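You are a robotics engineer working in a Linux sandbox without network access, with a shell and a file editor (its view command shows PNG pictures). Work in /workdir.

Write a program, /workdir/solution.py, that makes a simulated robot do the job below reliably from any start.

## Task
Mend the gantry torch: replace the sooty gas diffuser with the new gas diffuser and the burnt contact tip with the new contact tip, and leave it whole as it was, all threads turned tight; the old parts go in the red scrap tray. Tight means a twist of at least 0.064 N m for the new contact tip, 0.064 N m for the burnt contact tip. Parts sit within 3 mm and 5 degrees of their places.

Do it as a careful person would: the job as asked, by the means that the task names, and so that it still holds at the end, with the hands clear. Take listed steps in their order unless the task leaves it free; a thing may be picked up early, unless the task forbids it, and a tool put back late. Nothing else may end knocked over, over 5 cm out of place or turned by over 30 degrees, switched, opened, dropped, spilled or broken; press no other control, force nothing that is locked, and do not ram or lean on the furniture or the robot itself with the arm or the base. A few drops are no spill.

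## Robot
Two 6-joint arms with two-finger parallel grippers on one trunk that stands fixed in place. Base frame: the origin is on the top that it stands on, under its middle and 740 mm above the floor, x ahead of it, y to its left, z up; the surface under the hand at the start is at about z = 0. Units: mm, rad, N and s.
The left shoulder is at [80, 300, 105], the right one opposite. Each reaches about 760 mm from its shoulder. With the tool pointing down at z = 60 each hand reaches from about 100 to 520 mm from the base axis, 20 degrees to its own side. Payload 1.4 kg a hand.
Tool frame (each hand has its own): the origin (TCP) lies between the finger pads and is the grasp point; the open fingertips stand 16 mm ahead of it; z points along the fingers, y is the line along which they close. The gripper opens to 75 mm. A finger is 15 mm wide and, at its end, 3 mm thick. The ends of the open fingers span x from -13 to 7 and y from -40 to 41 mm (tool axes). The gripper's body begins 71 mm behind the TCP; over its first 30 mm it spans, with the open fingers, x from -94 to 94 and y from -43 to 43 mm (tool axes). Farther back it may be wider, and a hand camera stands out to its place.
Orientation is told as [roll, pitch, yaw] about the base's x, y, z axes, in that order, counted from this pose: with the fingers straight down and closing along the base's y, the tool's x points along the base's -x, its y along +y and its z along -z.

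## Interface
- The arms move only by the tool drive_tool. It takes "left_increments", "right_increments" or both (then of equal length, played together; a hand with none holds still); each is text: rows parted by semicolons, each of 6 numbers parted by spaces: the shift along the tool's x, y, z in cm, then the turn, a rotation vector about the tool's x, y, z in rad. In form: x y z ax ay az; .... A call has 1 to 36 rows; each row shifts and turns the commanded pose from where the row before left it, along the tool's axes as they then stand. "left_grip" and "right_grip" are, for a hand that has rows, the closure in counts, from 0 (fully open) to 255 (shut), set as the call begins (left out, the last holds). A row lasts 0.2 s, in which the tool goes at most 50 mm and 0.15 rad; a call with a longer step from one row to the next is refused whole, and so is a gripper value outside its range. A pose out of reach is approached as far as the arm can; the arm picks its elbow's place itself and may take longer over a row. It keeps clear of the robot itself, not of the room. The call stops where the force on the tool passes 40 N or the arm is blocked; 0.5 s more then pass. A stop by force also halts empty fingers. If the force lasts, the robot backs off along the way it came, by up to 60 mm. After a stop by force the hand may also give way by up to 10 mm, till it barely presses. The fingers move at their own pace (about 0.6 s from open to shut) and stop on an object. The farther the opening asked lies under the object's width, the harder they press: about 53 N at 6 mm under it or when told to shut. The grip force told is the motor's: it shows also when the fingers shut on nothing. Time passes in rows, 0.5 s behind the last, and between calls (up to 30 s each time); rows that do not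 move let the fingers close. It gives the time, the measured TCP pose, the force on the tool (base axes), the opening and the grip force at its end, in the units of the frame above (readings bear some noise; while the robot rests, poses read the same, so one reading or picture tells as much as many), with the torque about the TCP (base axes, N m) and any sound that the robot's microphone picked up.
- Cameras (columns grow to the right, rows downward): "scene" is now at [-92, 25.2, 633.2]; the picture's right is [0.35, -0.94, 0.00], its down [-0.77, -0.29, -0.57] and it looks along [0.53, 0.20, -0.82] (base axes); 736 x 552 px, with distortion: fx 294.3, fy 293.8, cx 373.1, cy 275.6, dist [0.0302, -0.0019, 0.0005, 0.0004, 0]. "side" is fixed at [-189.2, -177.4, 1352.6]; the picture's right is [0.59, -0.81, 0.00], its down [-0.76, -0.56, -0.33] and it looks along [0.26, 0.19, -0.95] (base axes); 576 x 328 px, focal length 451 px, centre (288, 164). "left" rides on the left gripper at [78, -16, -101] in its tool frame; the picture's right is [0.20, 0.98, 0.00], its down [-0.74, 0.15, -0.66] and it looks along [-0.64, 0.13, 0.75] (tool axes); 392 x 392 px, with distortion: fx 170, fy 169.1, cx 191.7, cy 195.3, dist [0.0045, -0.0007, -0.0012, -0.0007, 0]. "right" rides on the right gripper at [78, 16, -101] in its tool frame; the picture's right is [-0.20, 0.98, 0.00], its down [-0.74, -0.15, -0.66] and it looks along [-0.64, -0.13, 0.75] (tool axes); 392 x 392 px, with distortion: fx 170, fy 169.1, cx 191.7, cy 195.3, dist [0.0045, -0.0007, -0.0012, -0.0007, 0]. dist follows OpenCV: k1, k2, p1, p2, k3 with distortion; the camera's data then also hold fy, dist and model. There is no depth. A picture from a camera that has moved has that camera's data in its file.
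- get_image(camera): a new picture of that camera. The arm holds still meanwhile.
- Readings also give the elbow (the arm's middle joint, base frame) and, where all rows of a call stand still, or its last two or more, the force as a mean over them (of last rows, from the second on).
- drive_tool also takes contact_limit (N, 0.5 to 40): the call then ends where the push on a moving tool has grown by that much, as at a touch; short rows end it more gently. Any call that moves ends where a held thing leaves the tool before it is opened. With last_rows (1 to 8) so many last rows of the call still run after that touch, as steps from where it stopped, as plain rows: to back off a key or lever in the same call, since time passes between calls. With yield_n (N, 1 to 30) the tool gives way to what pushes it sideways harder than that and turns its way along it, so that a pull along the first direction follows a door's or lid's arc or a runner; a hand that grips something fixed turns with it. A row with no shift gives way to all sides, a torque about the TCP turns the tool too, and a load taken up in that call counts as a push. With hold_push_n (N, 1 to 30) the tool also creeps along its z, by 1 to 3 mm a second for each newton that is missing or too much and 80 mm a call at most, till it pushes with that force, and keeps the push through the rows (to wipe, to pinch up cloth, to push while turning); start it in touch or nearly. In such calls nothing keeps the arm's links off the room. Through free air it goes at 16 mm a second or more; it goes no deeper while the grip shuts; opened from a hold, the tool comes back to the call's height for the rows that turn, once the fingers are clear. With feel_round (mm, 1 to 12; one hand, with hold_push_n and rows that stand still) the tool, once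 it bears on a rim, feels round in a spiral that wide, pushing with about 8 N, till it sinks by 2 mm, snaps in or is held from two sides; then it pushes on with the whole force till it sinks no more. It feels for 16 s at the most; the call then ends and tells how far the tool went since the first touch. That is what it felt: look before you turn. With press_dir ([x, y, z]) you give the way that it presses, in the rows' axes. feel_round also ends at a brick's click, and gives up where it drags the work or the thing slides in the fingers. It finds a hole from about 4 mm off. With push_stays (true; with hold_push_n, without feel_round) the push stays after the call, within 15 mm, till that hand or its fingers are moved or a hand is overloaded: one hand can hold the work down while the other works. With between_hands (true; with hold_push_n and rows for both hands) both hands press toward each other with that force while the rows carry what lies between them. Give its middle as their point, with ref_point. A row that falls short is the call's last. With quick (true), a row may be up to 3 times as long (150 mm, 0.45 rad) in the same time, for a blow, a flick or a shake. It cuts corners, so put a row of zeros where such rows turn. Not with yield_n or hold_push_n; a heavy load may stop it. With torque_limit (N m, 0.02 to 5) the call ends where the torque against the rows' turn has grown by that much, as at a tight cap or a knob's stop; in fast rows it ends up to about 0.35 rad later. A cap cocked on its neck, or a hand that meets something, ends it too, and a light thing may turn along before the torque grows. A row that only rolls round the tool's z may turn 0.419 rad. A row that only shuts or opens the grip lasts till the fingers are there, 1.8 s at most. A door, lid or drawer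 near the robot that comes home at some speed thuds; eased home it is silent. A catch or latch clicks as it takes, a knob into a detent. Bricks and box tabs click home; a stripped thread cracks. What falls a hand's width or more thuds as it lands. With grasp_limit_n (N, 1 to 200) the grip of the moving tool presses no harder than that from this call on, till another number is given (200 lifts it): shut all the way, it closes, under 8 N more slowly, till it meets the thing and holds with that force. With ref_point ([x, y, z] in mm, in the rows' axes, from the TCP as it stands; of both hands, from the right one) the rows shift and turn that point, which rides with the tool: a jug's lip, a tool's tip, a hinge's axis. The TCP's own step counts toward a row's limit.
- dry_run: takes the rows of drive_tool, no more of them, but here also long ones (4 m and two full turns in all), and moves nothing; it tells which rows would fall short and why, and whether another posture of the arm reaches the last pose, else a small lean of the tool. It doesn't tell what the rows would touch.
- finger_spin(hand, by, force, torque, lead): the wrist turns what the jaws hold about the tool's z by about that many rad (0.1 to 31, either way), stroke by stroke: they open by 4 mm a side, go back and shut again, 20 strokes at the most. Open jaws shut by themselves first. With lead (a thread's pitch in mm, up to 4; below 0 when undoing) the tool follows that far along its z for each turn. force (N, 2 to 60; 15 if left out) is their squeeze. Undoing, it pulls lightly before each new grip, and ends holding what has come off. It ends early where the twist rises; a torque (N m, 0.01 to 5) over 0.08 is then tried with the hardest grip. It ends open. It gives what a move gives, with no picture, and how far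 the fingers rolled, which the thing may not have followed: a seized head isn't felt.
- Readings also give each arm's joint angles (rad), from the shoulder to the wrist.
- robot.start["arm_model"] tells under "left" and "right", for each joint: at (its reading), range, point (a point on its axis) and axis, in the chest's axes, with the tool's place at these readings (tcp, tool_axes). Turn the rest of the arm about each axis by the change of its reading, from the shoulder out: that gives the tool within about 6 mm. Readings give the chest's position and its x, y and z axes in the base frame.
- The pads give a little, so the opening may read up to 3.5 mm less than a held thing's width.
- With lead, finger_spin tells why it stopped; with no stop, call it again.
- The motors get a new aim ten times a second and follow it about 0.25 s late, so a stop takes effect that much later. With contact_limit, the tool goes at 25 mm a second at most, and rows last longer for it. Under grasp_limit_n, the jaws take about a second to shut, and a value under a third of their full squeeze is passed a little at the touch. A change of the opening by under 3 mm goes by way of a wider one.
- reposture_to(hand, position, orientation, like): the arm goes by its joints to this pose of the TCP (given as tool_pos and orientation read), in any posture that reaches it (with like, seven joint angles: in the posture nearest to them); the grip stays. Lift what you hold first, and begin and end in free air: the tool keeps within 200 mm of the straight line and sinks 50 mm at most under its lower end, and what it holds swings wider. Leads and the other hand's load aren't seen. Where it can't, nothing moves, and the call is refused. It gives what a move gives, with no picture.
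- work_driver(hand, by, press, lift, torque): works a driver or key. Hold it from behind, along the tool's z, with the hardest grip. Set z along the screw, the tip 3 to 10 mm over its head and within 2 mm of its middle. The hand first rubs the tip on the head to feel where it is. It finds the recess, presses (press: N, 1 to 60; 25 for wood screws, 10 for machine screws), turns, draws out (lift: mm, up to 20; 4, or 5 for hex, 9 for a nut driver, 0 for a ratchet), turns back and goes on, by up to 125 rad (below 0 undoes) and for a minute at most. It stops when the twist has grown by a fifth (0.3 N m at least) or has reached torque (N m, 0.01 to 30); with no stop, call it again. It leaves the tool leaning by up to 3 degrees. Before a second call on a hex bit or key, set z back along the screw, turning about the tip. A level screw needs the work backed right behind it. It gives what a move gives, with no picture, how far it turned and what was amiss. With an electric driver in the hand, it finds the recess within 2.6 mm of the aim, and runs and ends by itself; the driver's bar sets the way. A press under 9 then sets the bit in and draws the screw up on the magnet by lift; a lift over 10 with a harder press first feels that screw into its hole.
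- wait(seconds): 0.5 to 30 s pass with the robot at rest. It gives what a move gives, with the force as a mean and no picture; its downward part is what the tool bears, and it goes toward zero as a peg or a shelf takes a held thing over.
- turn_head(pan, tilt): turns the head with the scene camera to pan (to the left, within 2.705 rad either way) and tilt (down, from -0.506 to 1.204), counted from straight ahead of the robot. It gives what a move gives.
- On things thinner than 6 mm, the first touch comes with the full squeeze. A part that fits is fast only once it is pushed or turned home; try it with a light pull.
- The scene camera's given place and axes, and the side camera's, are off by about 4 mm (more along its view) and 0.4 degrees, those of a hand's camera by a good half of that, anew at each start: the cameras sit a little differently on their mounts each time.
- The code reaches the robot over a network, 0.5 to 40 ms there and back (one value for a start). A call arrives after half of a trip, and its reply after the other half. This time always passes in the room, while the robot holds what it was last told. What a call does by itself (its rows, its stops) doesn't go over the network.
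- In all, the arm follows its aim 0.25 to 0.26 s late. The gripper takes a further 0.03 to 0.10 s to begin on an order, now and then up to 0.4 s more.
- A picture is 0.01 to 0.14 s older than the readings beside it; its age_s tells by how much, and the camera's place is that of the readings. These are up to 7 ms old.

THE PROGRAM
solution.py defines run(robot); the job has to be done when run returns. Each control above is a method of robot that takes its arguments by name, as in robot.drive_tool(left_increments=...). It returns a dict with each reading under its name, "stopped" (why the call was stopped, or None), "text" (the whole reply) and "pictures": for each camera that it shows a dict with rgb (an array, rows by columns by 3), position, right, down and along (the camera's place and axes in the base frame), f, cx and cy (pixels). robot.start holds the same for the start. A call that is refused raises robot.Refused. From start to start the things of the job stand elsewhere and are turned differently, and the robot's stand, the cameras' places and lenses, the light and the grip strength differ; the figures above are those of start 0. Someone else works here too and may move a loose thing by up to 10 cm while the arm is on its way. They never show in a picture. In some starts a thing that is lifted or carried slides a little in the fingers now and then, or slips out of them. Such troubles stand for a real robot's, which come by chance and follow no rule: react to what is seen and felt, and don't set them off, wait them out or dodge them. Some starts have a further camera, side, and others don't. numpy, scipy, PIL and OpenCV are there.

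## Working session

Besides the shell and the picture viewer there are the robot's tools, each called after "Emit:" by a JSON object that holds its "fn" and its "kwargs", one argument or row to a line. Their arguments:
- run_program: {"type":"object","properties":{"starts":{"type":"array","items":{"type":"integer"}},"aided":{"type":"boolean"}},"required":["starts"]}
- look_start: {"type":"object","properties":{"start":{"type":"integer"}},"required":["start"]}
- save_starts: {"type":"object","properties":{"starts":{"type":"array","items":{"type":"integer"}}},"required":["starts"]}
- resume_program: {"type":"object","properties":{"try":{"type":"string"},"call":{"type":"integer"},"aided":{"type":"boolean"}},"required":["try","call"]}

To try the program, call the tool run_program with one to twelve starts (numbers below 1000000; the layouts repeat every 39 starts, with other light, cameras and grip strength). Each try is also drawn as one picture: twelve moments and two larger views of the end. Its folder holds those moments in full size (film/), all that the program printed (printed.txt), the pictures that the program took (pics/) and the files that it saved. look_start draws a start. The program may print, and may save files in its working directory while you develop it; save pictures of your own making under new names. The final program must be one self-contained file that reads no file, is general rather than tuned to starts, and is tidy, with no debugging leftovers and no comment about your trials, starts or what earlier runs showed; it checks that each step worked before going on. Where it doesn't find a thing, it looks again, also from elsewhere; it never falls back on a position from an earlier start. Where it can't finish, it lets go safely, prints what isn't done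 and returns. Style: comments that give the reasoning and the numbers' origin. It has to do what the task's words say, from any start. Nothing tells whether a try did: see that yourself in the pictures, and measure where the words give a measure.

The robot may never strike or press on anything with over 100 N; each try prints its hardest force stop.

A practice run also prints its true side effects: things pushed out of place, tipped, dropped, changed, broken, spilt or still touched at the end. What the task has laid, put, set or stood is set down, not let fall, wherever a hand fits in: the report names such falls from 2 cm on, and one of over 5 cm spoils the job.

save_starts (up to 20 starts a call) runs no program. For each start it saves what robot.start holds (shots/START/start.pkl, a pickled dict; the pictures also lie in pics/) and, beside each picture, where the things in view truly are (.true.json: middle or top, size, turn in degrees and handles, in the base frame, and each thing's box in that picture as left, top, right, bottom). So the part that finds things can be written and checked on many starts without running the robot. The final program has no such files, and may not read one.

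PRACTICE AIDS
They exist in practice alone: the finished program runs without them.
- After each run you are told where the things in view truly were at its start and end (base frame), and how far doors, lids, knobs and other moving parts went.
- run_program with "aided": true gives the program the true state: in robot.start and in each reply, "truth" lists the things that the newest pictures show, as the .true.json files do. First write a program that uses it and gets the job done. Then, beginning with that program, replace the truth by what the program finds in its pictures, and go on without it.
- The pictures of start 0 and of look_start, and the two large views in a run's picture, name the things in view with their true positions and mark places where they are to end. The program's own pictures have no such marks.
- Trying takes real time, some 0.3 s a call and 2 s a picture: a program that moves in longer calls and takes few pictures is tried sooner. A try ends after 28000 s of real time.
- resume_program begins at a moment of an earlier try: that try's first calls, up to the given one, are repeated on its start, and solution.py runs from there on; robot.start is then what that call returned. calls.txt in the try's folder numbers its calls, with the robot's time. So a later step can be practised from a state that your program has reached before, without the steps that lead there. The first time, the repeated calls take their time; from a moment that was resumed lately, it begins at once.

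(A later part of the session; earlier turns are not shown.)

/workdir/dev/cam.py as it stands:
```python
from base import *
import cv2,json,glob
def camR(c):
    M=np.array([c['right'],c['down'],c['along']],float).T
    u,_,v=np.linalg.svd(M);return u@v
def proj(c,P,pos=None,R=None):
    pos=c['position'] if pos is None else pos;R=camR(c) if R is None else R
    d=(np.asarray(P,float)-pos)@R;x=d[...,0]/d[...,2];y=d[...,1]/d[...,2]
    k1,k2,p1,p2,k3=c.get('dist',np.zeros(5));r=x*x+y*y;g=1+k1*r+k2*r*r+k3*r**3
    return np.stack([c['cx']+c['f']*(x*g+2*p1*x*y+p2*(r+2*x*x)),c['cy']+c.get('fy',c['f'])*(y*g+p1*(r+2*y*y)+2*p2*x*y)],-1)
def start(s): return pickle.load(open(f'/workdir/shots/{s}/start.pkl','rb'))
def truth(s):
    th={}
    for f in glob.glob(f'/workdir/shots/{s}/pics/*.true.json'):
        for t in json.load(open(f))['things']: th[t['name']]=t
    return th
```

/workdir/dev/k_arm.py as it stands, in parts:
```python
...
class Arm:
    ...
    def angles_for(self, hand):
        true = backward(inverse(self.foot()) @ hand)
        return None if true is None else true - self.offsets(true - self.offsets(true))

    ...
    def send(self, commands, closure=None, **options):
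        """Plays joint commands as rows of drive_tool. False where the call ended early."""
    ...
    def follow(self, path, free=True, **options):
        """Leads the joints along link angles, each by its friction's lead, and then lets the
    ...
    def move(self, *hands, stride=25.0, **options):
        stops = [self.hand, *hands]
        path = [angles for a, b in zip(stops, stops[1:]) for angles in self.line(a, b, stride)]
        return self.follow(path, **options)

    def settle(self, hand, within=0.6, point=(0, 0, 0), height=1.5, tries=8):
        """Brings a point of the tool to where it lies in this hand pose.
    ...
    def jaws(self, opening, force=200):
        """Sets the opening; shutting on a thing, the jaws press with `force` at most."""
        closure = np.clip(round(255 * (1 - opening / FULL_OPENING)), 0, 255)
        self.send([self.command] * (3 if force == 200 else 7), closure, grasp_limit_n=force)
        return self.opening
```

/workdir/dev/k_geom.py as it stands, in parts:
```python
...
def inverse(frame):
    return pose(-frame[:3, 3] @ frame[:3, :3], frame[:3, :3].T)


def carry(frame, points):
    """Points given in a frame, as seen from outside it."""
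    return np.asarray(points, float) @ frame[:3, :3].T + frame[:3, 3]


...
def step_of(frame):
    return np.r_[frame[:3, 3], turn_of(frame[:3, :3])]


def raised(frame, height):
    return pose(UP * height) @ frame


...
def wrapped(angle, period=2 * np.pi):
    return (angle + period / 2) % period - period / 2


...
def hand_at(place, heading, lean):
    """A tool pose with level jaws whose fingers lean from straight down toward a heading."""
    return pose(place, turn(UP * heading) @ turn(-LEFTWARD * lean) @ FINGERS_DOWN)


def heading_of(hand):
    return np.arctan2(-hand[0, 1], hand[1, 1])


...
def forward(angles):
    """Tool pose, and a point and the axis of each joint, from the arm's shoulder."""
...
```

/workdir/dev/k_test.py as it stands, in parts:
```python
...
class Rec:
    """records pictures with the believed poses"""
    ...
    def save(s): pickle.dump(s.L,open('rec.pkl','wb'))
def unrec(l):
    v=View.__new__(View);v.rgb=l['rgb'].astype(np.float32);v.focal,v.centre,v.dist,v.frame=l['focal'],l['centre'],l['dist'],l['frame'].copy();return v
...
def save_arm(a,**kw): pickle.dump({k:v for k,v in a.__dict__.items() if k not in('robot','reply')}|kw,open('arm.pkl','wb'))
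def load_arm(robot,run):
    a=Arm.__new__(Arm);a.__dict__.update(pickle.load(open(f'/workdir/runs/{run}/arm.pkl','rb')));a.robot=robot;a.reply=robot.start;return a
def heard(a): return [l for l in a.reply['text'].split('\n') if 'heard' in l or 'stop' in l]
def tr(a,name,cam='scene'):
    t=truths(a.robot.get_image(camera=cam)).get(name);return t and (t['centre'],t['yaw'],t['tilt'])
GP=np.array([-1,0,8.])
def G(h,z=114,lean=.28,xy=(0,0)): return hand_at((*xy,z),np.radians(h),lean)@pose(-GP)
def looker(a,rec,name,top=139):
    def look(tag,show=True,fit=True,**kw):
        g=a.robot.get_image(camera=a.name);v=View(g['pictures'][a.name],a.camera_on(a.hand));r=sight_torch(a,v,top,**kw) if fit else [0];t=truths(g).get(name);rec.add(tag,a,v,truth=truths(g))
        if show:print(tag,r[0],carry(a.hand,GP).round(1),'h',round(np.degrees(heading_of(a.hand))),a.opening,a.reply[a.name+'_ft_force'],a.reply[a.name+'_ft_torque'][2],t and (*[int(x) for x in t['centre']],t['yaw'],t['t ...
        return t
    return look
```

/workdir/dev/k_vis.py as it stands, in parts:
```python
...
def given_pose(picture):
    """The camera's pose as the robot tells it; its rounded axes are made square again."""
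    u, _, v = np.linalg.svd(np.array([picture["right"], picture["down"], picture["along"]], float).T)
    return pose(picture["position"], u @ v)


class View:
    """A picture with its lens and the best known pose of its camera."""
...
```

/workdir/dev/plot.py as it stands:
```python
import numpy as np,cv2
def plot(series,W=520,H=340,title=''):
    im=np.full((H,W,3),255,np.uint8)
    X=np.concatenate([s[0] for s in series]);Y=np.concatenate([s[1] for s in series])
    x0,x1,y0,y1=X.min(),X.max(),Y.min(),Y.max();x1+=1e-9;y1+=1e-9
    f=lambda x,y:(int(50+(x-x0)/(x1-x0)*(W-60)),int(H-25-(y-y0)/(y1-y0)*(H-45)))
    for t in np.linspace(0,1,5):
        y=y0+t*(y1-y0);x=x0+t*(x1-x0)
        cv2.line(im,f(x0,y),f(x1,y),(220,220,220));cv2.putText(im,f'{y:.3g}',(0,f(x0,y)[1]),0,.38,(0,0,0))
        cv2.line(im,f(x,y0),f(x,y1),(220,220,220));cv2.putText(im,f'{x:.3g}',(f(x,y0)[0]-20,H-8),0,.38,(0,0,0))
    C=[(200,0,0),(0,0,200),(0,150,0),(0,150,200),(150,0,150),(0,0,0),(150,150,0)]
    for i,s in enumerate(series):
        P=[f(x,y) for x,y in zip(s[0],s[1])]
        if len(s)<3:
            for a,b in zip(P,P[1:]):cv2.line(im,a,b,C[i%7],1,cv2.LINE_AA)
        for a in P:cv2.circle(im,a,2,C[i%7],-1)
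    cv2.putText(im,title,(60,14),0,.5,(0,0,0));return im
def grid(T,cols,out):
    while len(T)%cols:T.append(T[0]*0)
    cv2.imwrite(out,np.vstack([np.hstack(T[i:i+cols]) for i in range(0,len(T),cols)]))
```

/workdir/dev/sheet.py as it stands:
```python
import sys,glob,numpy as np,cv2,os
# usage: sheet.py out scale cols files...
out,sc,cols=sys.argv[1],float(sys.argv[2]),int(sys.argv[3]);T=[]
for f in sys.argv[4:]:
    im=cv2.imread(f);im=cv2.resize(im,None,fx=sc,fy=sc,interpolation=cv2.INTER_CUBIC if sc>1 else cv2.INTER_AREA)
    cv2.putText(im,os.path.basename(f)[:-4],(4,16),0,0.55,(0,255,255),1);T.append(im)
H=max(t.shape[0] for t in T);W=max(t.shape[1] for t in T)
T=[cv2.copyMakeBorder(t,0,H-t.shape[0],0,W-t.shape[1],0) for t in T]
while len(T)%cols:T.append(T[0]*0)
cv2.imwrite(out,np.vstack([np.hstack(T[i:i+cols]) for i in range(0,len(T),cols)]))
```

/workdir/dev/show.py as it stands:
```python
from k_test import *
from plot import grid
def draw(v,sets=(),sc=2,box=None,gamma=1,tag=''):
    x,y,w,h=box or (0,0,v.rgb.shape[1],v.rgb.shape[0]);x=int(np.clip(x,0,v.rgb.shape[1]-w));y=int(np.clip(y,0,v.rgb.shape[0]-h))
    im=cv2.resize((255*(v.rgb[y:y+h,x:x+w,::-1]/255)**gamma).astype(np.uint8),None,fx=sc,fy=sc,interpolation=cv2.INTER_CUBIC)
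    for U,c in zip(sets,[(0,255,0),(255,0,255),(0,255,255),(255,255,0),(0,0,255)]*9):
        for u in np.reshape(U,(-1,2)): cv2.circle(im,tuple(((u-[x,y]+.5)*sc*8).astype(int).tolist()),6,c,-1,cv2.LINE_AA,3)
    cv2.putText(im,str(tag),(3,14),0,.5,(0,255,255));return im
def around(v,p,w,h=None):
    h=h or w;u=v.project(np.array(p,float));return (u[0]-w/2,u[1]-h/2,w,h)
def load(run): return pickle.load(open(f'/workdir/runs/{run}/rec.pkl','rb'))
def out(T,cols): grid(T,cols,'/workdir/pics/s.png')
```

```bash
cd /workdir; cat > solution.py <<'E'
import sys;sys.path.insert(0,'/workdir/dev')
from k_test import *
def run(robot):
    a=load_arm(robot,'013_start9');rec=Rec();a.send([a.command]);look=looker(a,rec,'burnt contact tip')
    z=114;yaw=52
    for F in (6,12,20,35,200):
        h0=110+wrapped(yaw-50,60)
        a.jaws(30);a.move(*[G(h,z) for h in np.linspace(np.degrees(heading_of(a.hand)),h0,6)]);a.settle(G(h0,z),1.2,GP);a.jaws(0,F);print('F',F,a.reply['right_grip_force'],a.opening)
        for d in (3,6,10,15,20,30,40,55):
            g=a.angles_for(G(h0-d,z));a.send([g+a.rest_lead]*3);t=tr(a,'burnt contact tip','right');yaw=t[1]
            print(f'{d}: h{h0-np.degrees(heading_of(a.hand)):.1f} y{yaw:.0f} w{a.opening} t{a.reply["right_ft_torque"][2]} lag{(a.command-a.link)[5]*1e3:.0f}',*heard(a),end=' | ')
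        print();a.follow([a.link])
    save_arm(a)
E
tail -1 runs/013_start9/calls.txt
```

```text
312 644.3 s get_image
```

Emit:
{"fn": "resume_program", "kwargs": {
  "try": "013_start9",
  "call": 312,
  "aided": true
}}

```text
start 9: the program ran to its end; ended at 751 s after 103 calls; force stops 0; side effects: tn tip old is still touched; picture: runs/014_start9/film.png
truly, at the start (base frame, mm): new gas diffuser middle [112.0, -119.0, 10.0], turned -53.0 degrees; new contact tip middle [290.0, -189.0, 23.0], turned -83.0 degrees; long copper nozzle middle [280.0, -40.0, 103.0], turned -90.0 degrees; burnt contact tip middle [280.0, -40.0, 117.0], turned -90.0 degrees; scrap top [270.0, 260.0, 4.0], turned -90.0 degrees; red scrap tray middle [270.0, 260.0, 16.0], turned -90.0 degrees; leaflet middle [512.0, 71.0, 133.0], turned -75.0 degrees
truly, at the end (base frame, mm): new gas diffuser middle [112.0, -119.0, 10.0], turned -53.0 degrees; new contact tip middle [290.0, -189.0, 23.0], turned -83.0 degrees; long copper nozzle middle [192.0, -169.0, 38.0], turned -90.0 degrees; sooty gas diffuser middle [280.0, -40.0, 89.0], turned -85.0 degrees; burnt contact tip middle [280.0, -40.0, 117.0], turned 50.0 degrees; scrap top [270.0, 260.0, 4.0], turned -90.0 degrees; red scrap tray middle [270.0, 260.0, 16.0], turned -90.0 degrees; leaflet middle [512.0, 71.0, 133.0], turned -75.0 degrees
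F 6 6.6 11.2
3: h1.5 y52 w11.2 t0.12 lag-20 | 6: h4.1 y52 w11.4 t0.18 lag-29 | 10: h8.1 y52 w11.5 t0.16 lag-28 | 15: h13.2 y52 w12.0 t0.13 lag-25 | 20: h18.5 y52 w12.3 t0.13 lag-22 | 30: h28.5 y52 w12.5 t0.12 lag-20 | 40: h38.3 y52 w12.4 t0.1 lag-23 | 55: h53.7 y52 w12.0 t0.09 lag-18 | 
F 12 17.5 10.8
3: h0.9 y52 w10.8 t0.2 lag-31 | 6: h3.7 y50 w10.8 t0.21 lag-35 | 10: h7.3 y49 w10.9 t0.29 lag-43 | 15: h12.3 y49 w11.5 t0.28 lag-39 | 20: h17.2 y49 w11.8 t0.34 lag-41 | 30: h28.1 y49 w12.3 t0.21 lag-25 | 40: h38.1 y49 w12.2 t0.16 lag-24 | 55: h53.4 y49 w11.6 t0.09 lag-22 | 
F 20 18.6 10.8
3: h0.7 y49 w10.8 t0.2 lag-32 | 6: h3.3 y49 w10.9 t0.28 lag-40 | 10: h7.3 y49 w11.3 t0.25 lag-41 | 15: h12.1 y49 w11.8 t0.33 lag-43 | 20: h17.2 y49 w11.8 t0.28 lag-40 | 30: h27.3 y49 w12.1 t0.19 lag-37 | 40: h38.0 y49 w12.0 t0.17 lag-26 | 55: h53.5 y49 w11.0 t0.11 lag-18 | 
F 35 28.1 10.8
3: h0.6 y49 w11.0 t0.28 lag-34 | 6: h3.0 y49 w11.0 t0.36 lag-47 | 10: h6.7 y49 w11.1 t0.39 lag-55 | 15: h11.6 y49 w11.4 t0.37 lag-53 | 20: h16.6 y49 w11.8 t0.4 lag-51 | 30: h26.8 y49 w12.0 t0.31 lag-47 | 40: h37.5 y49 w11.9 t0.25 lag-33 | 55: h53.6 y49 w10.9 t0.07 lag-17 | 
F 200 53.1 10.4
3: h0.5 y49 w10.4 t0.27 lag-39 | 6: h1.8 y49 w10.4 t0.53 lag-69 | 10: h4.9 y49 w10.5 t0.71 lag-84 | 15: h10.3 y49 w11.1 t0.55 lag-74 | 20: h15.8 y49 w11.3 t0.55 lag-66 | 30: h26.3 y49 w11.6 t0.46 lag-56 | 40: h36.8 y49 w11.6 t0.3 lag-45 | 55: h53.2 y49 w10.8 t0.13 lag-23 |
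```

```bash
cd /workdir; cat > solution.py <<'E'
import sys;sys.path.insert(0,'/workdir/dev')
from k_test import *
def run(robot):
    a=load_arm(robot,'011_start9');rec=Rec();a.send([a.command]);look=looker(a,rec,'burnt contact tip');N=a.N
    xy=(-40,-230);a.move(G(50,170),G(10,170,xy=xy),G(10,60,xy=xy));look('over');a.settle(G(10,26,xy=xy),1,GP);a.move(raised(a.hand,-10),stride=2,free=False);look('down');a.follow([a.link]);a.jaws(30);look('open')
    a.move(raised(a.hand,60));look('up')
    for h,l,z,xy in ((15,.28,60,(27,-215)),(15,.6,60,(20,-215)),(-40,.2,80,(27,-215)),(30,.28,75,(10,-149))): a.move(G(h,z,l,xy));look('rack',0)
    look=looker(a,rec,'sooty gas diffuser',101)
    a.jaws(45);a.move(G(30,170,xy=xy),G(50,150),G(50,110));look('pre');a.move(G(50,92));a.settle(G(50,92),1,GP);look('at');a.jaws(0,25);look('shut')
    a.move(G(50,125),stride=4,free=False);look('lifted')
    for xy in ((0,0),(1,0),(0,-1.5),(-2,0),(0,2.5),(3,0),(0,0)):
        a.move(G(50,120,xy=xy));look('',0);a.settle(G(50,117,xy=xy),.4,GP);look(f'{xy} over')
        a.move(raised(a.hand,104-carry(a.hand,GP)[2]),stride=3,free=False);look('   down')
        a.move(raised(a.hand,120-carry(a.hand,GP)[2]),stride=5,free=False)
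    a.move(G(50,190,.4,(-30,-30)));look('bare')
    rec.save();save_arm(a)
E
```

```text
(no output)
```

Emit:
{"fn": "resume_program", "kwargs": {
  "try": "011_start9",
  "call": 158,
  "aided": true
}}

```text
start 9: the program ran to its end; ended at 475 s after 112 calls; force stops 0; side effects: tn diffuser old is still touched; picture: runs/015_start9/film.png
truly, at the start (base frame, mm): new gas diffuser middle [112.0, -119.0, 10.0], turned -53.0 degrees; new contact tip middle [290.0, -189.0, 23.0], turned -83.0 degrees; long copper nozzle middle [280.0, -40.0, 103.0], turned -90.0 degrees; burnt contact tip middle [280.0, -40.0, 117.0], turned -90.0 degrees; scrap top [270.0, 260.0, 4.0], turned -90.0 degrees; red scrap tray middle [270.0, 260.0, 16.0], turned -90.0 degrees; leaflet middle [512.0, 71.0, 133.0], turned -75.0 degrees
truly, at the end (base frame, mm): new gas diffuser middle [112.0, -119.0, 10.0], turned -53.0 degrees; new contact tip middle [290.0, -189.0, 23.0], turned -83.0 degrees; long copper nozzle middle [192.0, -169.0, 38.0], turned -90.0 degrees; sooty gas diffuser middle [249.0, -70.0, 192.0], turned -86.0 degrees; burnt contact tip middle [244.0, -271.0, 23.0], turned -50.0 degrees; scrap top [270.0, 260.0, 4.0], turned -90.0 degrees; red scrap tray middle [270.0, 260.0, 16.0], turned -90.0 degrees; leaflet middle [512.0, 71.0, 133.0], turned -75.0 degrees
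over 35 [ -45.8 -232.4   62.8] h 9 10.5 [0.3, 1.3, 1.1] -0.08 (236, -275, 67, -52.0, 2)
down 13 [ -36.4 -228.9   49.9] h 10 10.5 [0.7, -0.7, -1.9] -0.06 (245, -273, 53, -51.0, 3)
open 16 [ -35.1 -226.1   50.7] h 11 29.6 [-2.8, -1.3, -3.1] -0.03 (244, -271, 23, -50.0, 0)
up 19 [ -30.1 -224.   115.5] h 11 29.6 [1.3, -0.1, 0.3] -0.08 (244, -271, 23, -50.0, 0)
pre 146 [ -6.6   3.5 110.9] h 51 44.8 [-0.7, -1.4, -1.3] 0.03 (280, -40, 89, -85.0, 0)
at 135 [ 1.1 -1.  92.1] h 53 44.8 [-0.3, -1.7, -0.5] -0.02 (280, -40, 89, -85.0, 0)
shut 142 [ 0.1 -0.2 92.2] h 53 19.2 [-1.0, -0.8, -0.3] 0.0 (280, -40, 89, -83.0, 1)
lifted 153 [  0.3   2.4 127.8] h 50 19.2 [-0.4, -0.2, 0.4] -0.03 (280, -38, 125, -86.0, 1)
(0, 0) over 148 [  1.2  -0.5 117.3] h 51 19.2 [-0.4, -1.0, -0.8] 0.0 (281, -41, 114, -85.0, 0)
   down 146 [  0.1   0.1 104.4] h 51 19.2 [-0.1, -0.7, -0.2] 0.06 (280, -40, 101, -85.0, 0)
(1, 0) over 149 [  1.1  -0.3 116. ] h 50 19.2 [-0.6, -1.3, -0.9] -0.01 (281, -40, 113, -86.0, 0)
   down 147 [  0.3  -0.1 105.2] h 50 19.2 [0.2, -1.3, -0.7] -0.01 (280, -40, 102, -86.0, 1)
(0, -1.5) over 150 [  0.8  -2.6 118.4] h 51 19.2 [-0.7, -1.1, -1.2] -0.01 (281, -43, 115, -85.0, 0)
   down 148 [  0.6  -2.7 113.8] h 51 19.2 [0.9, -1.2, 5.9] 0.01 (281, -43, 111, -85.0, 1)
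(-2, 0) over 150 [ -1.7  -0.1 115.9] h 50 19.2 [0.9, 1.5, -0.3] 0.0 (278, -40, 113, -86.0, 0)
   down 148 [ -2.2  -0.5 114.2] h 51 19.2 [0.5, 0.2, 4.9] -0.02 (278, -40, 111, -86.0, 1)
(0, 2.5) over 151 [  0.8   2.  117.8] h 50 19.2 [-0.7, -0.7, -0.7] 0.03 (281, -38, 115, -86.0, 0)
   down 150 [  0.8   1.9 114. ] h 50 19.2 [1.2, -0.8, 5.9] 0.03 (281, -38, 111, -86.0, 1)
(3, 0) over 150 [  2.7  -0.3 116.5] h 50 19.2 [0.7, 1.1, 0.0] -0.01 (283, -40, 113, -86.0, 0)
   down 151 [  2.6  -0.3 113.9] h 50 19.2 [1.4, 0.4, 5.2] 0.0 (283, -40, 111, -86.0, 1)
(0, 0) over 148 [  0.4  -0.8 116.9] h 50 19.2 [-0.5, 0.6, -0.9] 0.01 (280, -41, 114, -86.0, 0)
   down 145 [ -0.1  -0.5 104.2] h 50 19.2 [-0.4, -0.3, -0.1] 0.0 (280, -40, 101, -86.0, 0)
bare 147 [-30.9 -30.2 194.4] h 50 19.2 [-0.9, -0.7, -0.8] 0.01 (249, -70, 192, -86.0, 8)
```

```bash
cd /workdir/dev; sed -n 158,175p ../runs/015_start9/calls.txt | tr '\n' ';'; python3 - <<'E'
from show import *
L=load('015_start9');print([(i,l['tag']) for i,l in enumerate(L)]);T=[]
for i,p in ((4,(27,-215,10)),(5,(27,-215,10)),(6,(27,-215,10)),(7,(10,-149,22))): v=unrec(L[i]);T.append(draw(v,[],3,around(v,p,140),.7,L[i]['tag']))
for i in (9,10,11,13,14,19,20,33): v=unrec(L[i]);T.append(draw(v,[],4,around(v,(0,0,100),105),.6,L[i]['tag']))
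out(T,4)
E
```

```text
158 329.2 s get_image;159 330.0 s drive_tool;160 334.2 s drive_tool;161 334.2 s get_image;162 335.2 s drive_tool;163 337.8 s drive_tool;164 337.8 s get_image;165 339.4 s drive_tool;166 340.7 s drive_tool;167 340.7 s get_image;168 342.7 s drive_tool;169 342.8 s get_image;170 345.0 s drive_tool;171 345.0 s get_image;172 347.2 s drive_tool;173 347.2 s get_image;174 350.9 s drive_tool;175 350.9 s get_image;[(0, 'over'), (1, 'down'), (2, 'open'), (3, 'up'), (4, 'rack'), (5, 'rack'), (6, 'rack'), (7, 'rack'), (8, 'pre'), (9, 'at'), (10, 'shut'), (11, 'lifted'), (12, ''), (13, '(0, 0) over'), (14, '   down'), (15, ''), (16, '(1, 0) over'), (17, '   down'), (18, ''), (19, '(0, -1.5) over'), (20, '   down'), (21, ''), (22, '(-2, 0) over'), (23, '   down'), (24, ''), (25, '(0, 2.5) over'), (26, '   down'), (27, ''), (28, '(3, 0) over'), (29, '   down'), (30, ''), (31, '(0, 0) over'), (32, '   down'), (33, 'bare')]
```

View /workdir/pics/s.png

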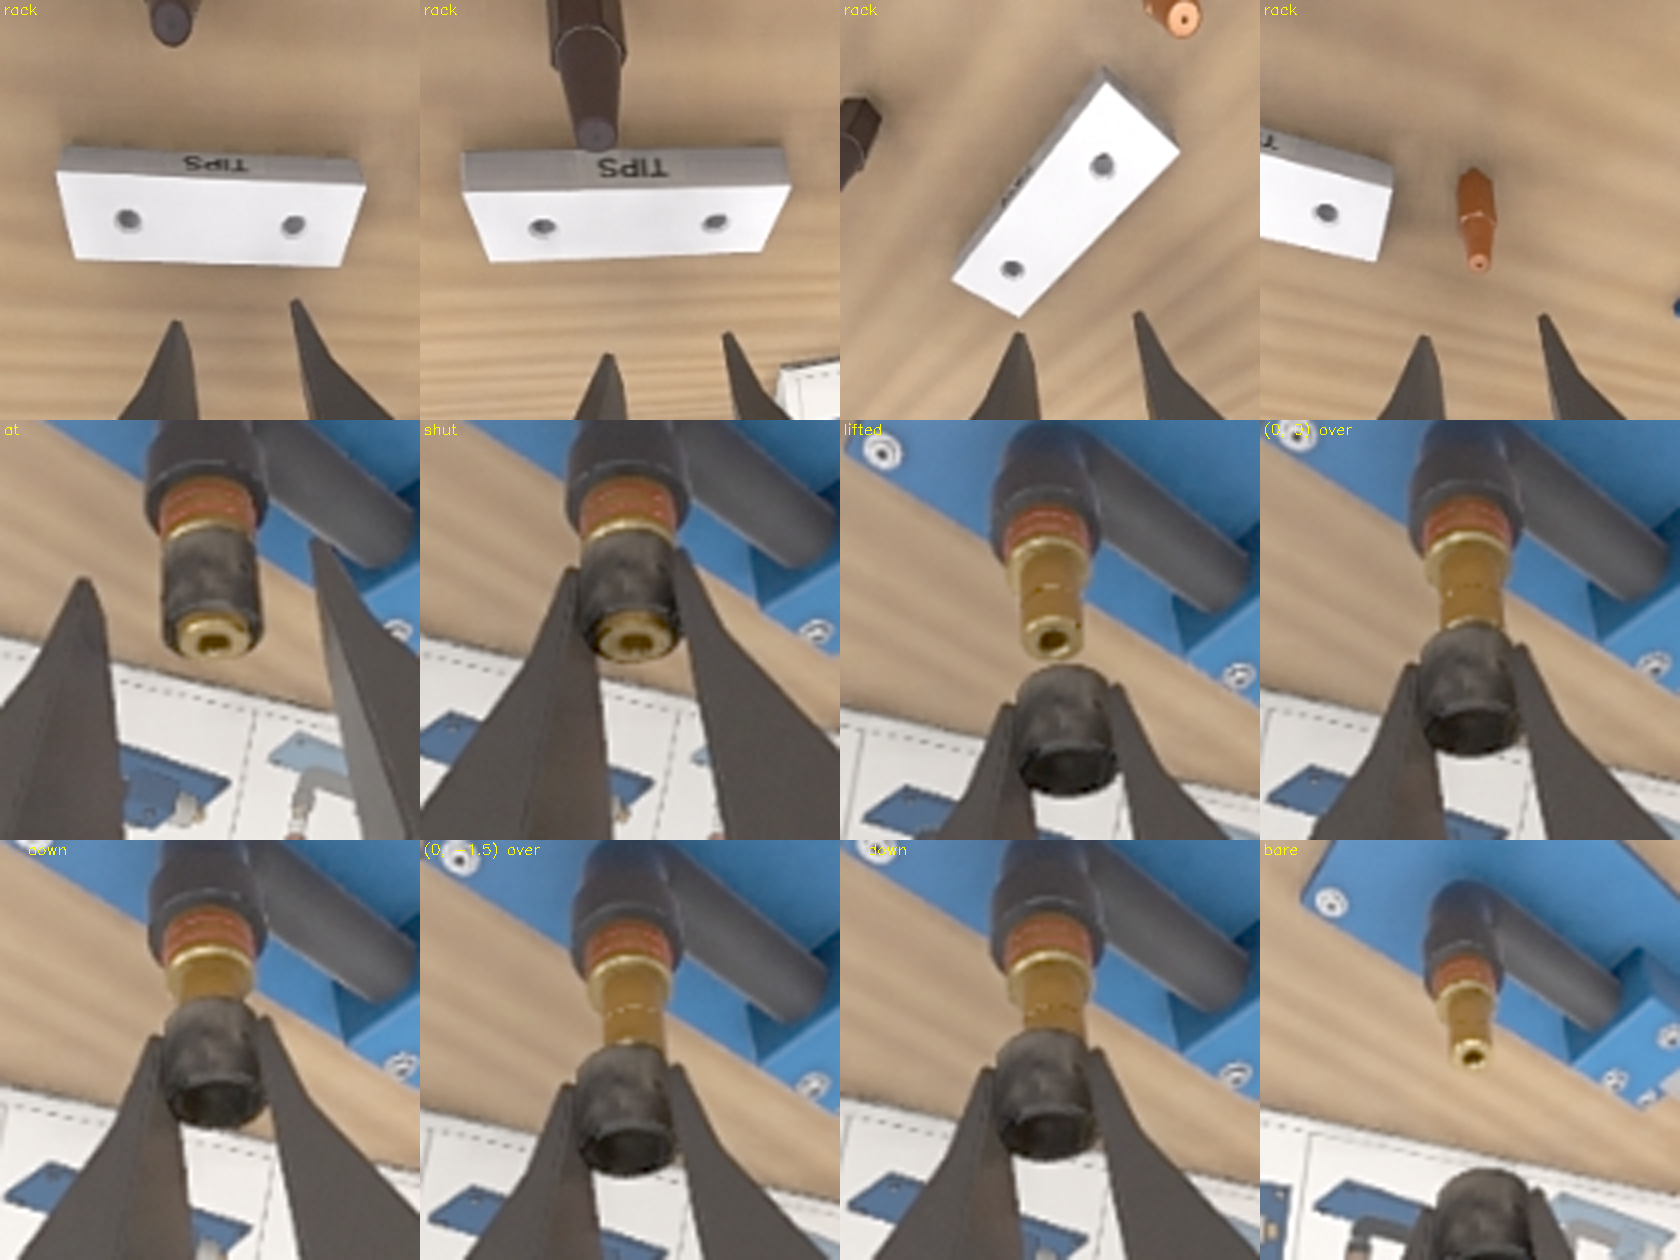

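```bash
cd /workdir; cat > solution.py <<'E'
import sys;sys.path.insert(0,'/workdir/dev')
from k_test import *
import re
def run(robot):
    a=load_arm(robot,'014_start9');rec=Rec();a.send([a.command]);look=looker(a,rec,'long copper nozzle');N=a.N
    a.jaws(50);a.move(raised(a.hand,60));xy=(192-N[0],-169-N[1])
    a.move(G(45,175),G(45,175,.15,xy=xy),G(45,100,.15,xy=xy));look('pre');print(a.move(G(45,52,.15,xy=xy)));a.settle(G(45,52,.15,xy=xy),1,GP);look('at');a.jaws(0,35);look('shut')
    a.move(G(45,100,.15,xy=xy));look('up');a.move(G(45,200,.15,xy=xy),G(45,200,.15))
    for xy in ((2,0),(0,-3),(0,0)):
        a.settle(G(45,198,.15,xy),.5,GP);look(f'{xy} over')
        for z in (180,165,150,135,125,117,110,103,96):
            if xy!=(0,0) and z<125:break
            a.move(G(45,z,.15,xy),stride=5,free=False);look(f'   {z}')
            if carry(a.hand,GP)[2]>z+7 and z>117:break
        if xy!=(0,0):a.move(raised(a.hand,200-carry(a.hand,GP)[2]),stride=8,free=False)
    a.follow([a.link]);a.jaws(60);a.move(raised(a.hand,70));look('end');rec.save()
    D=[]
    def sweep(tools):
        ts=[a.shoulder_in_base@forward(a.command)[0]]+tools
        st=[step_of(inverse(x)@y)*[.1,.1,.1,1,1,1] for x,y in zip(ts,ts[1:])]
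        return robot.dry_run(right_increments='; '.join(' '.join(f'{v:.5f}' for v in s) for s in st))['text']
    for lean in (0,.28,.55,.85):
      for z in (15,60,120):
        for yaw in (-1.5,-1,-.5,0,.5,1,1.5):
            ts=[hand_at((60+r,-300,z),yaw,lean) for r in range(340,79,-10)];D.append((lean,z,yaw,ts,sweep(ts)))
    for b in (-1.2,-.6,0):
      for lean in (0,.28,.55):
        for h in (0,1,2):
            ts=[hand_at((r*np.cos(b),r*np.sin(b),30),h,lean) for r in range(200,19,-10)];D.append((lean,b,h,ts,sweep(ts)))
    pickle.dump(D,open('dry.pkl','wb'))
E
tail -1 runs/014_start9/calls.txt
```

```text
415 750.8 s drive_tool
```

Emit:
{"fn": "resume_program", "kwargs": {
  "try": "014_start9",
  "call": 415,
  "aided": true
}}

```text
start 9: the program ran to its end; ended at 859 s after 191 calls; force stops 0; side effects: none; picture: runs/016_start9/film.png
truly, at the start (base frame, mm): new gas diffuser middle [112.0, -119.0, 10.0], turned -53.0 degrees; new contact tip middle [290.0, -189.0, 23.0], turned -83.0 degrees; long copper nozzle middle [280.0, -40.0, 103.0], turned -90.0 degrees; burnt contact tip middle [280.0, -40.0, 117.0], turned -90.0 degrees; scrap top [270.0, 260.0, 4.0], turned -90.0 degrees; red scrap tray middle [270.0, 260.0, 16.0], turned -90.0 degrees; leaflet middle [512.0, 71.0, 133.0], turned -75.0 degrees
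truly, at the end (base frame, mm): new gas diffuser middle [112.0, -119.0, 10.0], turned -53.0 degrees; new contact tip middle [290.0, -189.0, 23.0], turned -83.0 degrees; long copper nozzle middle [280.0, -40.0, 103.0], turned -90.0 degrees; burnt contact tip middle [280.0, -40.0, 117.0], turned 50.0 degrees; scrap top [270.0, 260.0, 4.0], turned -90.0 degrees; red scrap tray middle [270.0, 260.0, 16.0], turned -90.0 degrees; leaflet middle [512.0, 71.0, 133.0], turned -75.0 degrees
pre 89 [ -90.6 -130.2  105. ] h 45 49.9 [-1.2, -1.3, -0.7] -0.04 (192, -169, 38, -90.0, 0)
True
at 54 [ -88.8 -128.7   52.3] h 45 49.9 [0.6, 1.9, -1.3] -0.03 (192, -169, 38, -90.0, 0)
shut 71 [ -88.6 -128.3   53.7] h 45 26.8 [0.5, -0.1, 0.2] 0.0 (192, -168, 38, -90.0, 0)
up 85 [ -89.9 -130.4  104. ] h 46 26.8 [-0.6, -0.1, -1.2] 0.04 (190, -170, 89, -89.0, 1)
(2, 0) over 176 [  1.2  -2.1 194. ] h 45 26.8 [-0.3, -0.2, -2.3] 0.01 (281, -42, 178, -90.0, 1)
   180 175 [  1.5  -0.1 176. ] h 45 26.8 [1.4, -0.4, -1.5] 0.03 (281, -40, 160, -90.0, 1)
   165 177 [  1.6   0.1 160.7] h 45 26.8 [-0.9, -1.1, -3.2] 0.01 (282, -40, 144, -90.0, 1)
   150 174 [  0.1  -1.2 152.4] h 45 26.8 [-0.7, 0.9, -0.5] -0.01 (280, -41, 136, -90.0, 1)
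   135 173 [  0.7  -0.1 134.2] h 45 26.8 [-1.7, -0.6, -2.7] 0.07 (281, -40, 118, -90.0, 1)
   125 168 [ -0.3  -0.6 129.2] h 45 26.8 [-1.3, -1.7, 0.4] 0.01 (280, -40, 113, -90.0, 1)
(0, -3) over 174 [  0.6  -2.1 197.7] h 45 26.8 [0.0, -1.3, -1.7] 0.04 (280, -42, 181, -90.0, 1)
   180 177 [ -1.1  -4.  177.6] h 45 26.8 [-1.1, -2.3, -4.6] -0.01 (279, -44, 161, -90.0, 1)
   165 173 [ -0.9  -3.7 163.3] h 45 26.8 [-1.3, -2.4, -3.5] 0.04 (279, -44, 147, -90.0, 1)
   150 174 [ -1.2  -4.1 153.2] h 45 26.8 [0.2, -0.2, -0.3] -0.02 (279, -44, 137, -90.0, 1)
   135 175 [ -2.3  -4.9 152.8] h 45 26.8 [-1.1, -0.2, 7.8] -0.03 (278, -44, 137, -90.0, 3)
(0, 0) over 178 [ -0.3   0.  198.7] h 45 26.8 [0.8, 0.0, -1.2] 0.0 (279, -40, 181, -90.0, 1)
   180 176 [  0.3   0.4 178.3] h 45 26.8 [-1.4, -0.8, -2.9] 0.02 (280, -40, 160, -90.0, 1)
   165 175 [  0.5   0.7 165. ] h 45 26.8 [0.7, -0.1, -2.1] -0.04 (280, -39, 147, -90.0, 1)
   150 177 [  0.4   0.4 149.5] h 45 26.8 [-1.2, -1.1, -2.5] -0.01 (280, -39, 132, -90.0, 1)
   135 174 [  0.1   0.5 135.1] h 45 26.8 [-1.2, -2.0, -4.1] 0.05 (280, -39, 117, -90.0, 1)
   125 167 [ -1.   -0.7 131.3] h 45 26.8 [0.5, 0.0, 1.0] -0.02 (279, -41, 113, -90.0, 2)
   117 170 [ -0.9  -0.7 126.4] h 45 26.8 [0.3, -0.2, 2.9] 0.02 (279, -40, 109, -90.0, 1)
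   110 166 [ -0.8  -0.4 125. ] h 45 26.8 [1.0, 0.7, 5.9] 0.02 (279, -40, 107, -90.0, 1)
   103 152 [ -0.6  -0.7 120.9] h 45 26.8 [0.6, -0.2, 7.0] 0.0 (279, -40, 103, -90.0, 1) heard: snap
   96 154 [  0.1  -0.1 120.8] h 45 26.8 [0.1, 1.0, 10.0] 0.0 (280, -40, 103, -90.0, 0)
end 179 [  1.9   1.9 196.8] h 45 59.9 [0.3, 0.8, -0.4] 0.02 (280, -40, 103, -90.0, 0)
```

```bash
cd /workdir/dev; python3 - <<'E'
from show import *
import re
D=pickle.load(open('../runs/016_start9/dry.pkl','rb'));print(D[3][4][:600]);print(D[-2][4][:400])
for k,(lean,z,yaw,ts,t) in enumerate(D):
    m=re.search(r'row (\d+)([^\n;]*)',t)
    if k<84:
        if yaw==-1.5:print(f'\nlean {lean} z {z}:',end=' ')
        print((350-10*int(m[1]),re.sub(r'[^a-z ]','',m[2])[-12:]) if m else '-',end=' ')
    else:
        if yaw==0:print(f'\nlean {lean} b {z}:',end=' ')
        print((210-10*int(m[1]),re.sub(r'[^a-z ]','',m[2])[-12:]) if m else '-',end=' ')
E
```

```text
right hand would fall short: row 18, 19, 20, 21, 22, 23, 24, 25, 26, 27 (row 18: the arm would meet the robot's body; short by 4.0 mm and 0.0 rad; no clear posture reaches the last pose from here)
right hand would fall short: row 11, 12, 13, 14, 15, 16, 17, 18, 19 (row 11: the arm would meet the robot's body; short by 5.0 mm and 0.0 rad; no clear posture reaches the last pose from here)

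lean 0 z 15: (120, ' robots body') (100, ' robots body') (120, ' robots body') (170, ' robots body') (150, ' robots body') (110, ' robots body') (110, ' robots body') 
lean 0 z 60: (120, ' robots body') (110, ' robots body') (80, ' robots body') (150, ' robots body') (140, ' robots body') (110, ' robots body') (120, ' robots body') 
lean 0 z 120: (100, ' robots body') (100, ' robots body') (80, ' robots body') (90, ' robots body') (90, ' robots body') (100, ' robots body') (100, ' robots body') 
lean 0.28 z 15: (120, ' robots body') (120, ' robots body') (130, ' robots body') (190, ' robots body') (170, ' robots body') (110, ' robots body') (120, ' robots body') 
lean 0.28 z 60: (120, ' robots body') (120, ' robots body') (100, ' robots body') (180, ' robots body') (160, ' robots body') (130, ' robots body') (120, ' robots body') 
lean 0.28 z 120: (100, ' robots body') (90, ' robots body') (80, ' robots body') (120, ' robots body') (80, ' robots body') (100, ' robots body') (100, 'the shoulder') 
lean 0.55 z 15: (120, ' robots body') (120, ' robots body') (160, ' robots body') (200, ' robots body') (180, ' robots body') (130, ' robots body') (120, ' robots body') 
lean 0.55 z 60: (120, ' robots body') (130, ' robots body') (130, ' robots body') (210, ' robots body') (180, ' robots body') (130, ' robots body') (120, ' robots body') 
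lean 0.55 z 120: (130, 'the shoulder') (90, 'the shoulder') (80, ' robots body') (180, ' robots body') (80, 'the shoulder') (100, 'the shoulder') (150, 'the shoulder') 
lean 0.85 z 15: (210, 'the shoulder') (120, ' robots body') (160, ' robots body') (190, ' robots body') (180, ' robots body') (120, 'the shoulder') (230, 'the shoulder') 
lean 0.85 z 60: (210, 'the shoulder') (140, ' robots body') (170, ' robots body') (210, ' robots body') (180, ' robots body') (140, ' robots body') (230, 'the shoulder') 
lean 0.85 z 120: (210, 'the shoulder') (130, 'the shoulder') (120, ' robots body') (220, ' robots body') (190, ' robots body') (140, 'the shoulder') (230, 'the shoulder') 
lean 0 b -1.2: (200, ' robots body') (200, ' robots body') (200, ' robots body') 
lean 0.28 b -1.2: (200, ' robots body') (200, ' robots body') (200, ' robots body') 
lean 0.55 b -1.2: (200, ' robots body') (200, ' robots body') (200, ' robots body') 
lean 0 b -0.6: (70, ' robots body') (90, ' robots body') (130, ' robots body') 
lean 0.28 b -0.6: (80, ' robots body') (90, ' robots body') (110, ' robots body') 
lean 0.55 b -0.6: (90, ' robots body') (200, ' robots body') (70, ' robots body') 
lean 0 b 0: (100, ' robots body') (90, ' robots body') (100, ' robots body') 
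lean 0.28 b 0: (150, ' robots body') (90, ' robots body') (100, ' robots body') 
lean 0.55 b 0: (170, ' robots body') (100, ' robots body') (90, ' robots body') 
```

```bash
cd /workdir/dev; python3 - <<'E'
from show import *
from cam import start,truth
d=start(0);print([j['range'] for j in d['arm_model']['right']['joints']] if 'joints' in d['arm_model']['right'] else d['arm_model']['right'])
T=[]
for s in range(39):
    d=start(s);p=d['pictures']['scene'];v=View(p,given_pose(p));t=truth(s)
    T.append(np.vstack([draw(v,[],4,around(v,t[n]['centre'],32),1,s if n[4]=='c' else '') for n in('new contact tip','new gas diffuser')]))
out(T,13)
E
```

```text
{'at': [0.01082, 0.44576, 0.0, 1.28945, 1.40935, 1.55456, 0.01676], 'range': [[-2.58309, 3.01942], [-1.53589, 2.05949], [0.0, 0.0], [0.03491, 3.05433], [-1.53589, 1.53589], [0.03491, 3.10669], [-2.05949, 2.05949]], 'point': [[60.0, -300.0, -40.9], [80.0, -299.8, 0.0], [80.0, -299.8, 0.0], [193.8, -298.5, 238.2], [445.3, -295.8, 257.4], [484.6, -295.4, 183.3], [445.0, -295.3, 148.1]], 'axis': [[0.0, 0.0, 1.0], [-0.0108, 0.9999, 0.0], [0.0, 0.0, 0.0], [-0.0108, 0.9999, 0.0], [-0.0108, 0.9999, 0.0], [-0.9999, -0.0108, 0.0029], [-0.0031, 0.0162, -0.9999]], 'slides': [False, False, False, False, False, False, False], 'tcp': [400.6, -292.9, 17.2], 'tool_axes': [[-1.0, 0.0061, 0.0032], [0.0061, 0.9999, 0.0161], [-0.0031, 0.0162, -0.9999]]}
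```

View /workdir/pics/s.png

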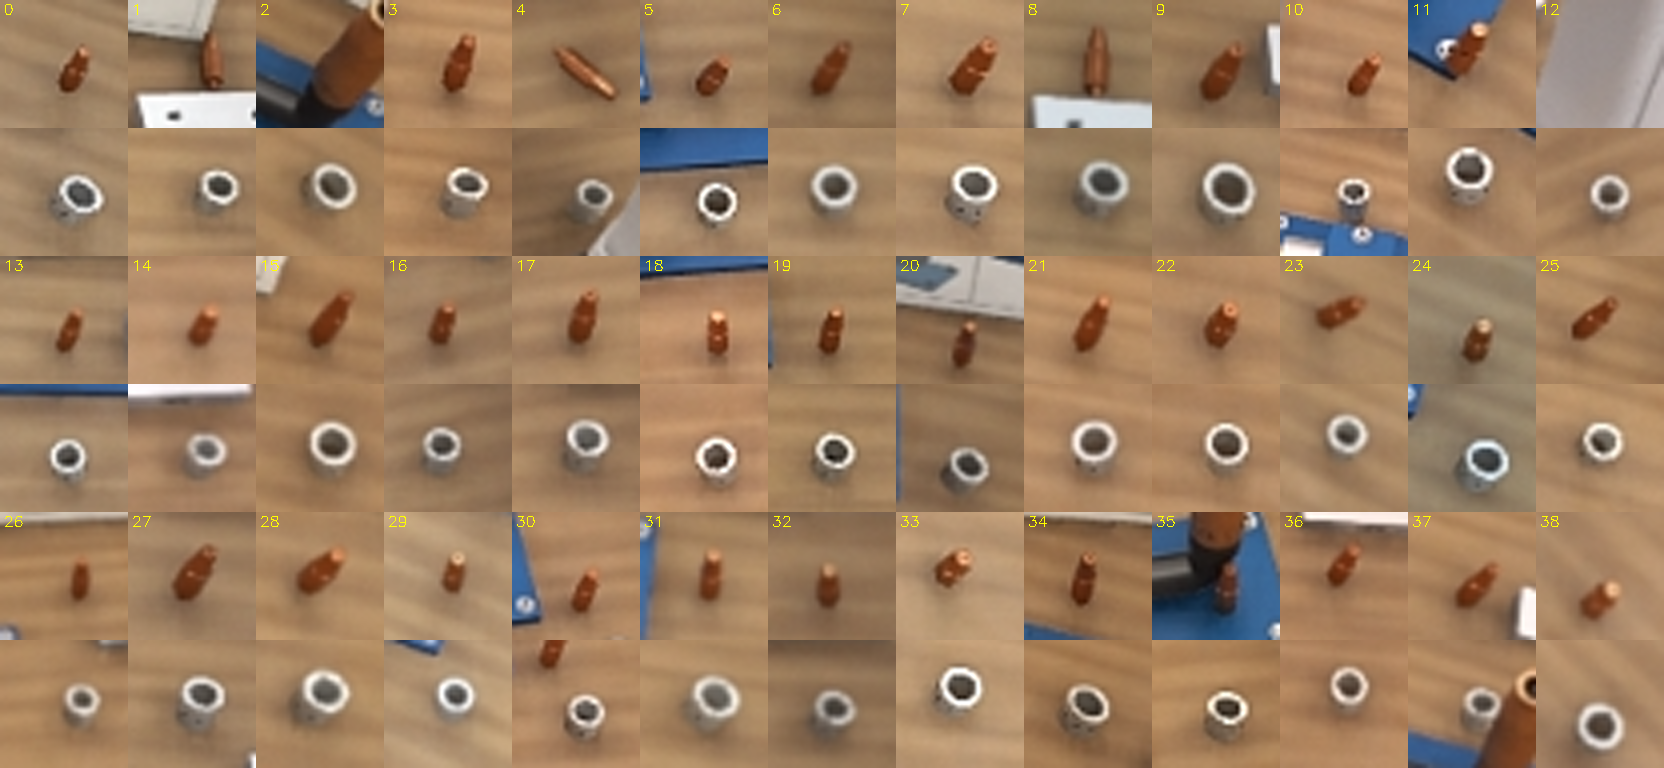

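```bash
cd /workdir; python3 dev/sheet.py pics/s2.png 0.55 5 $(for s in 0 1 4 5 11 12 23 33 34 38; do echo shots/$s/pics/000_side.png; done)
```

```text
(no output)
```

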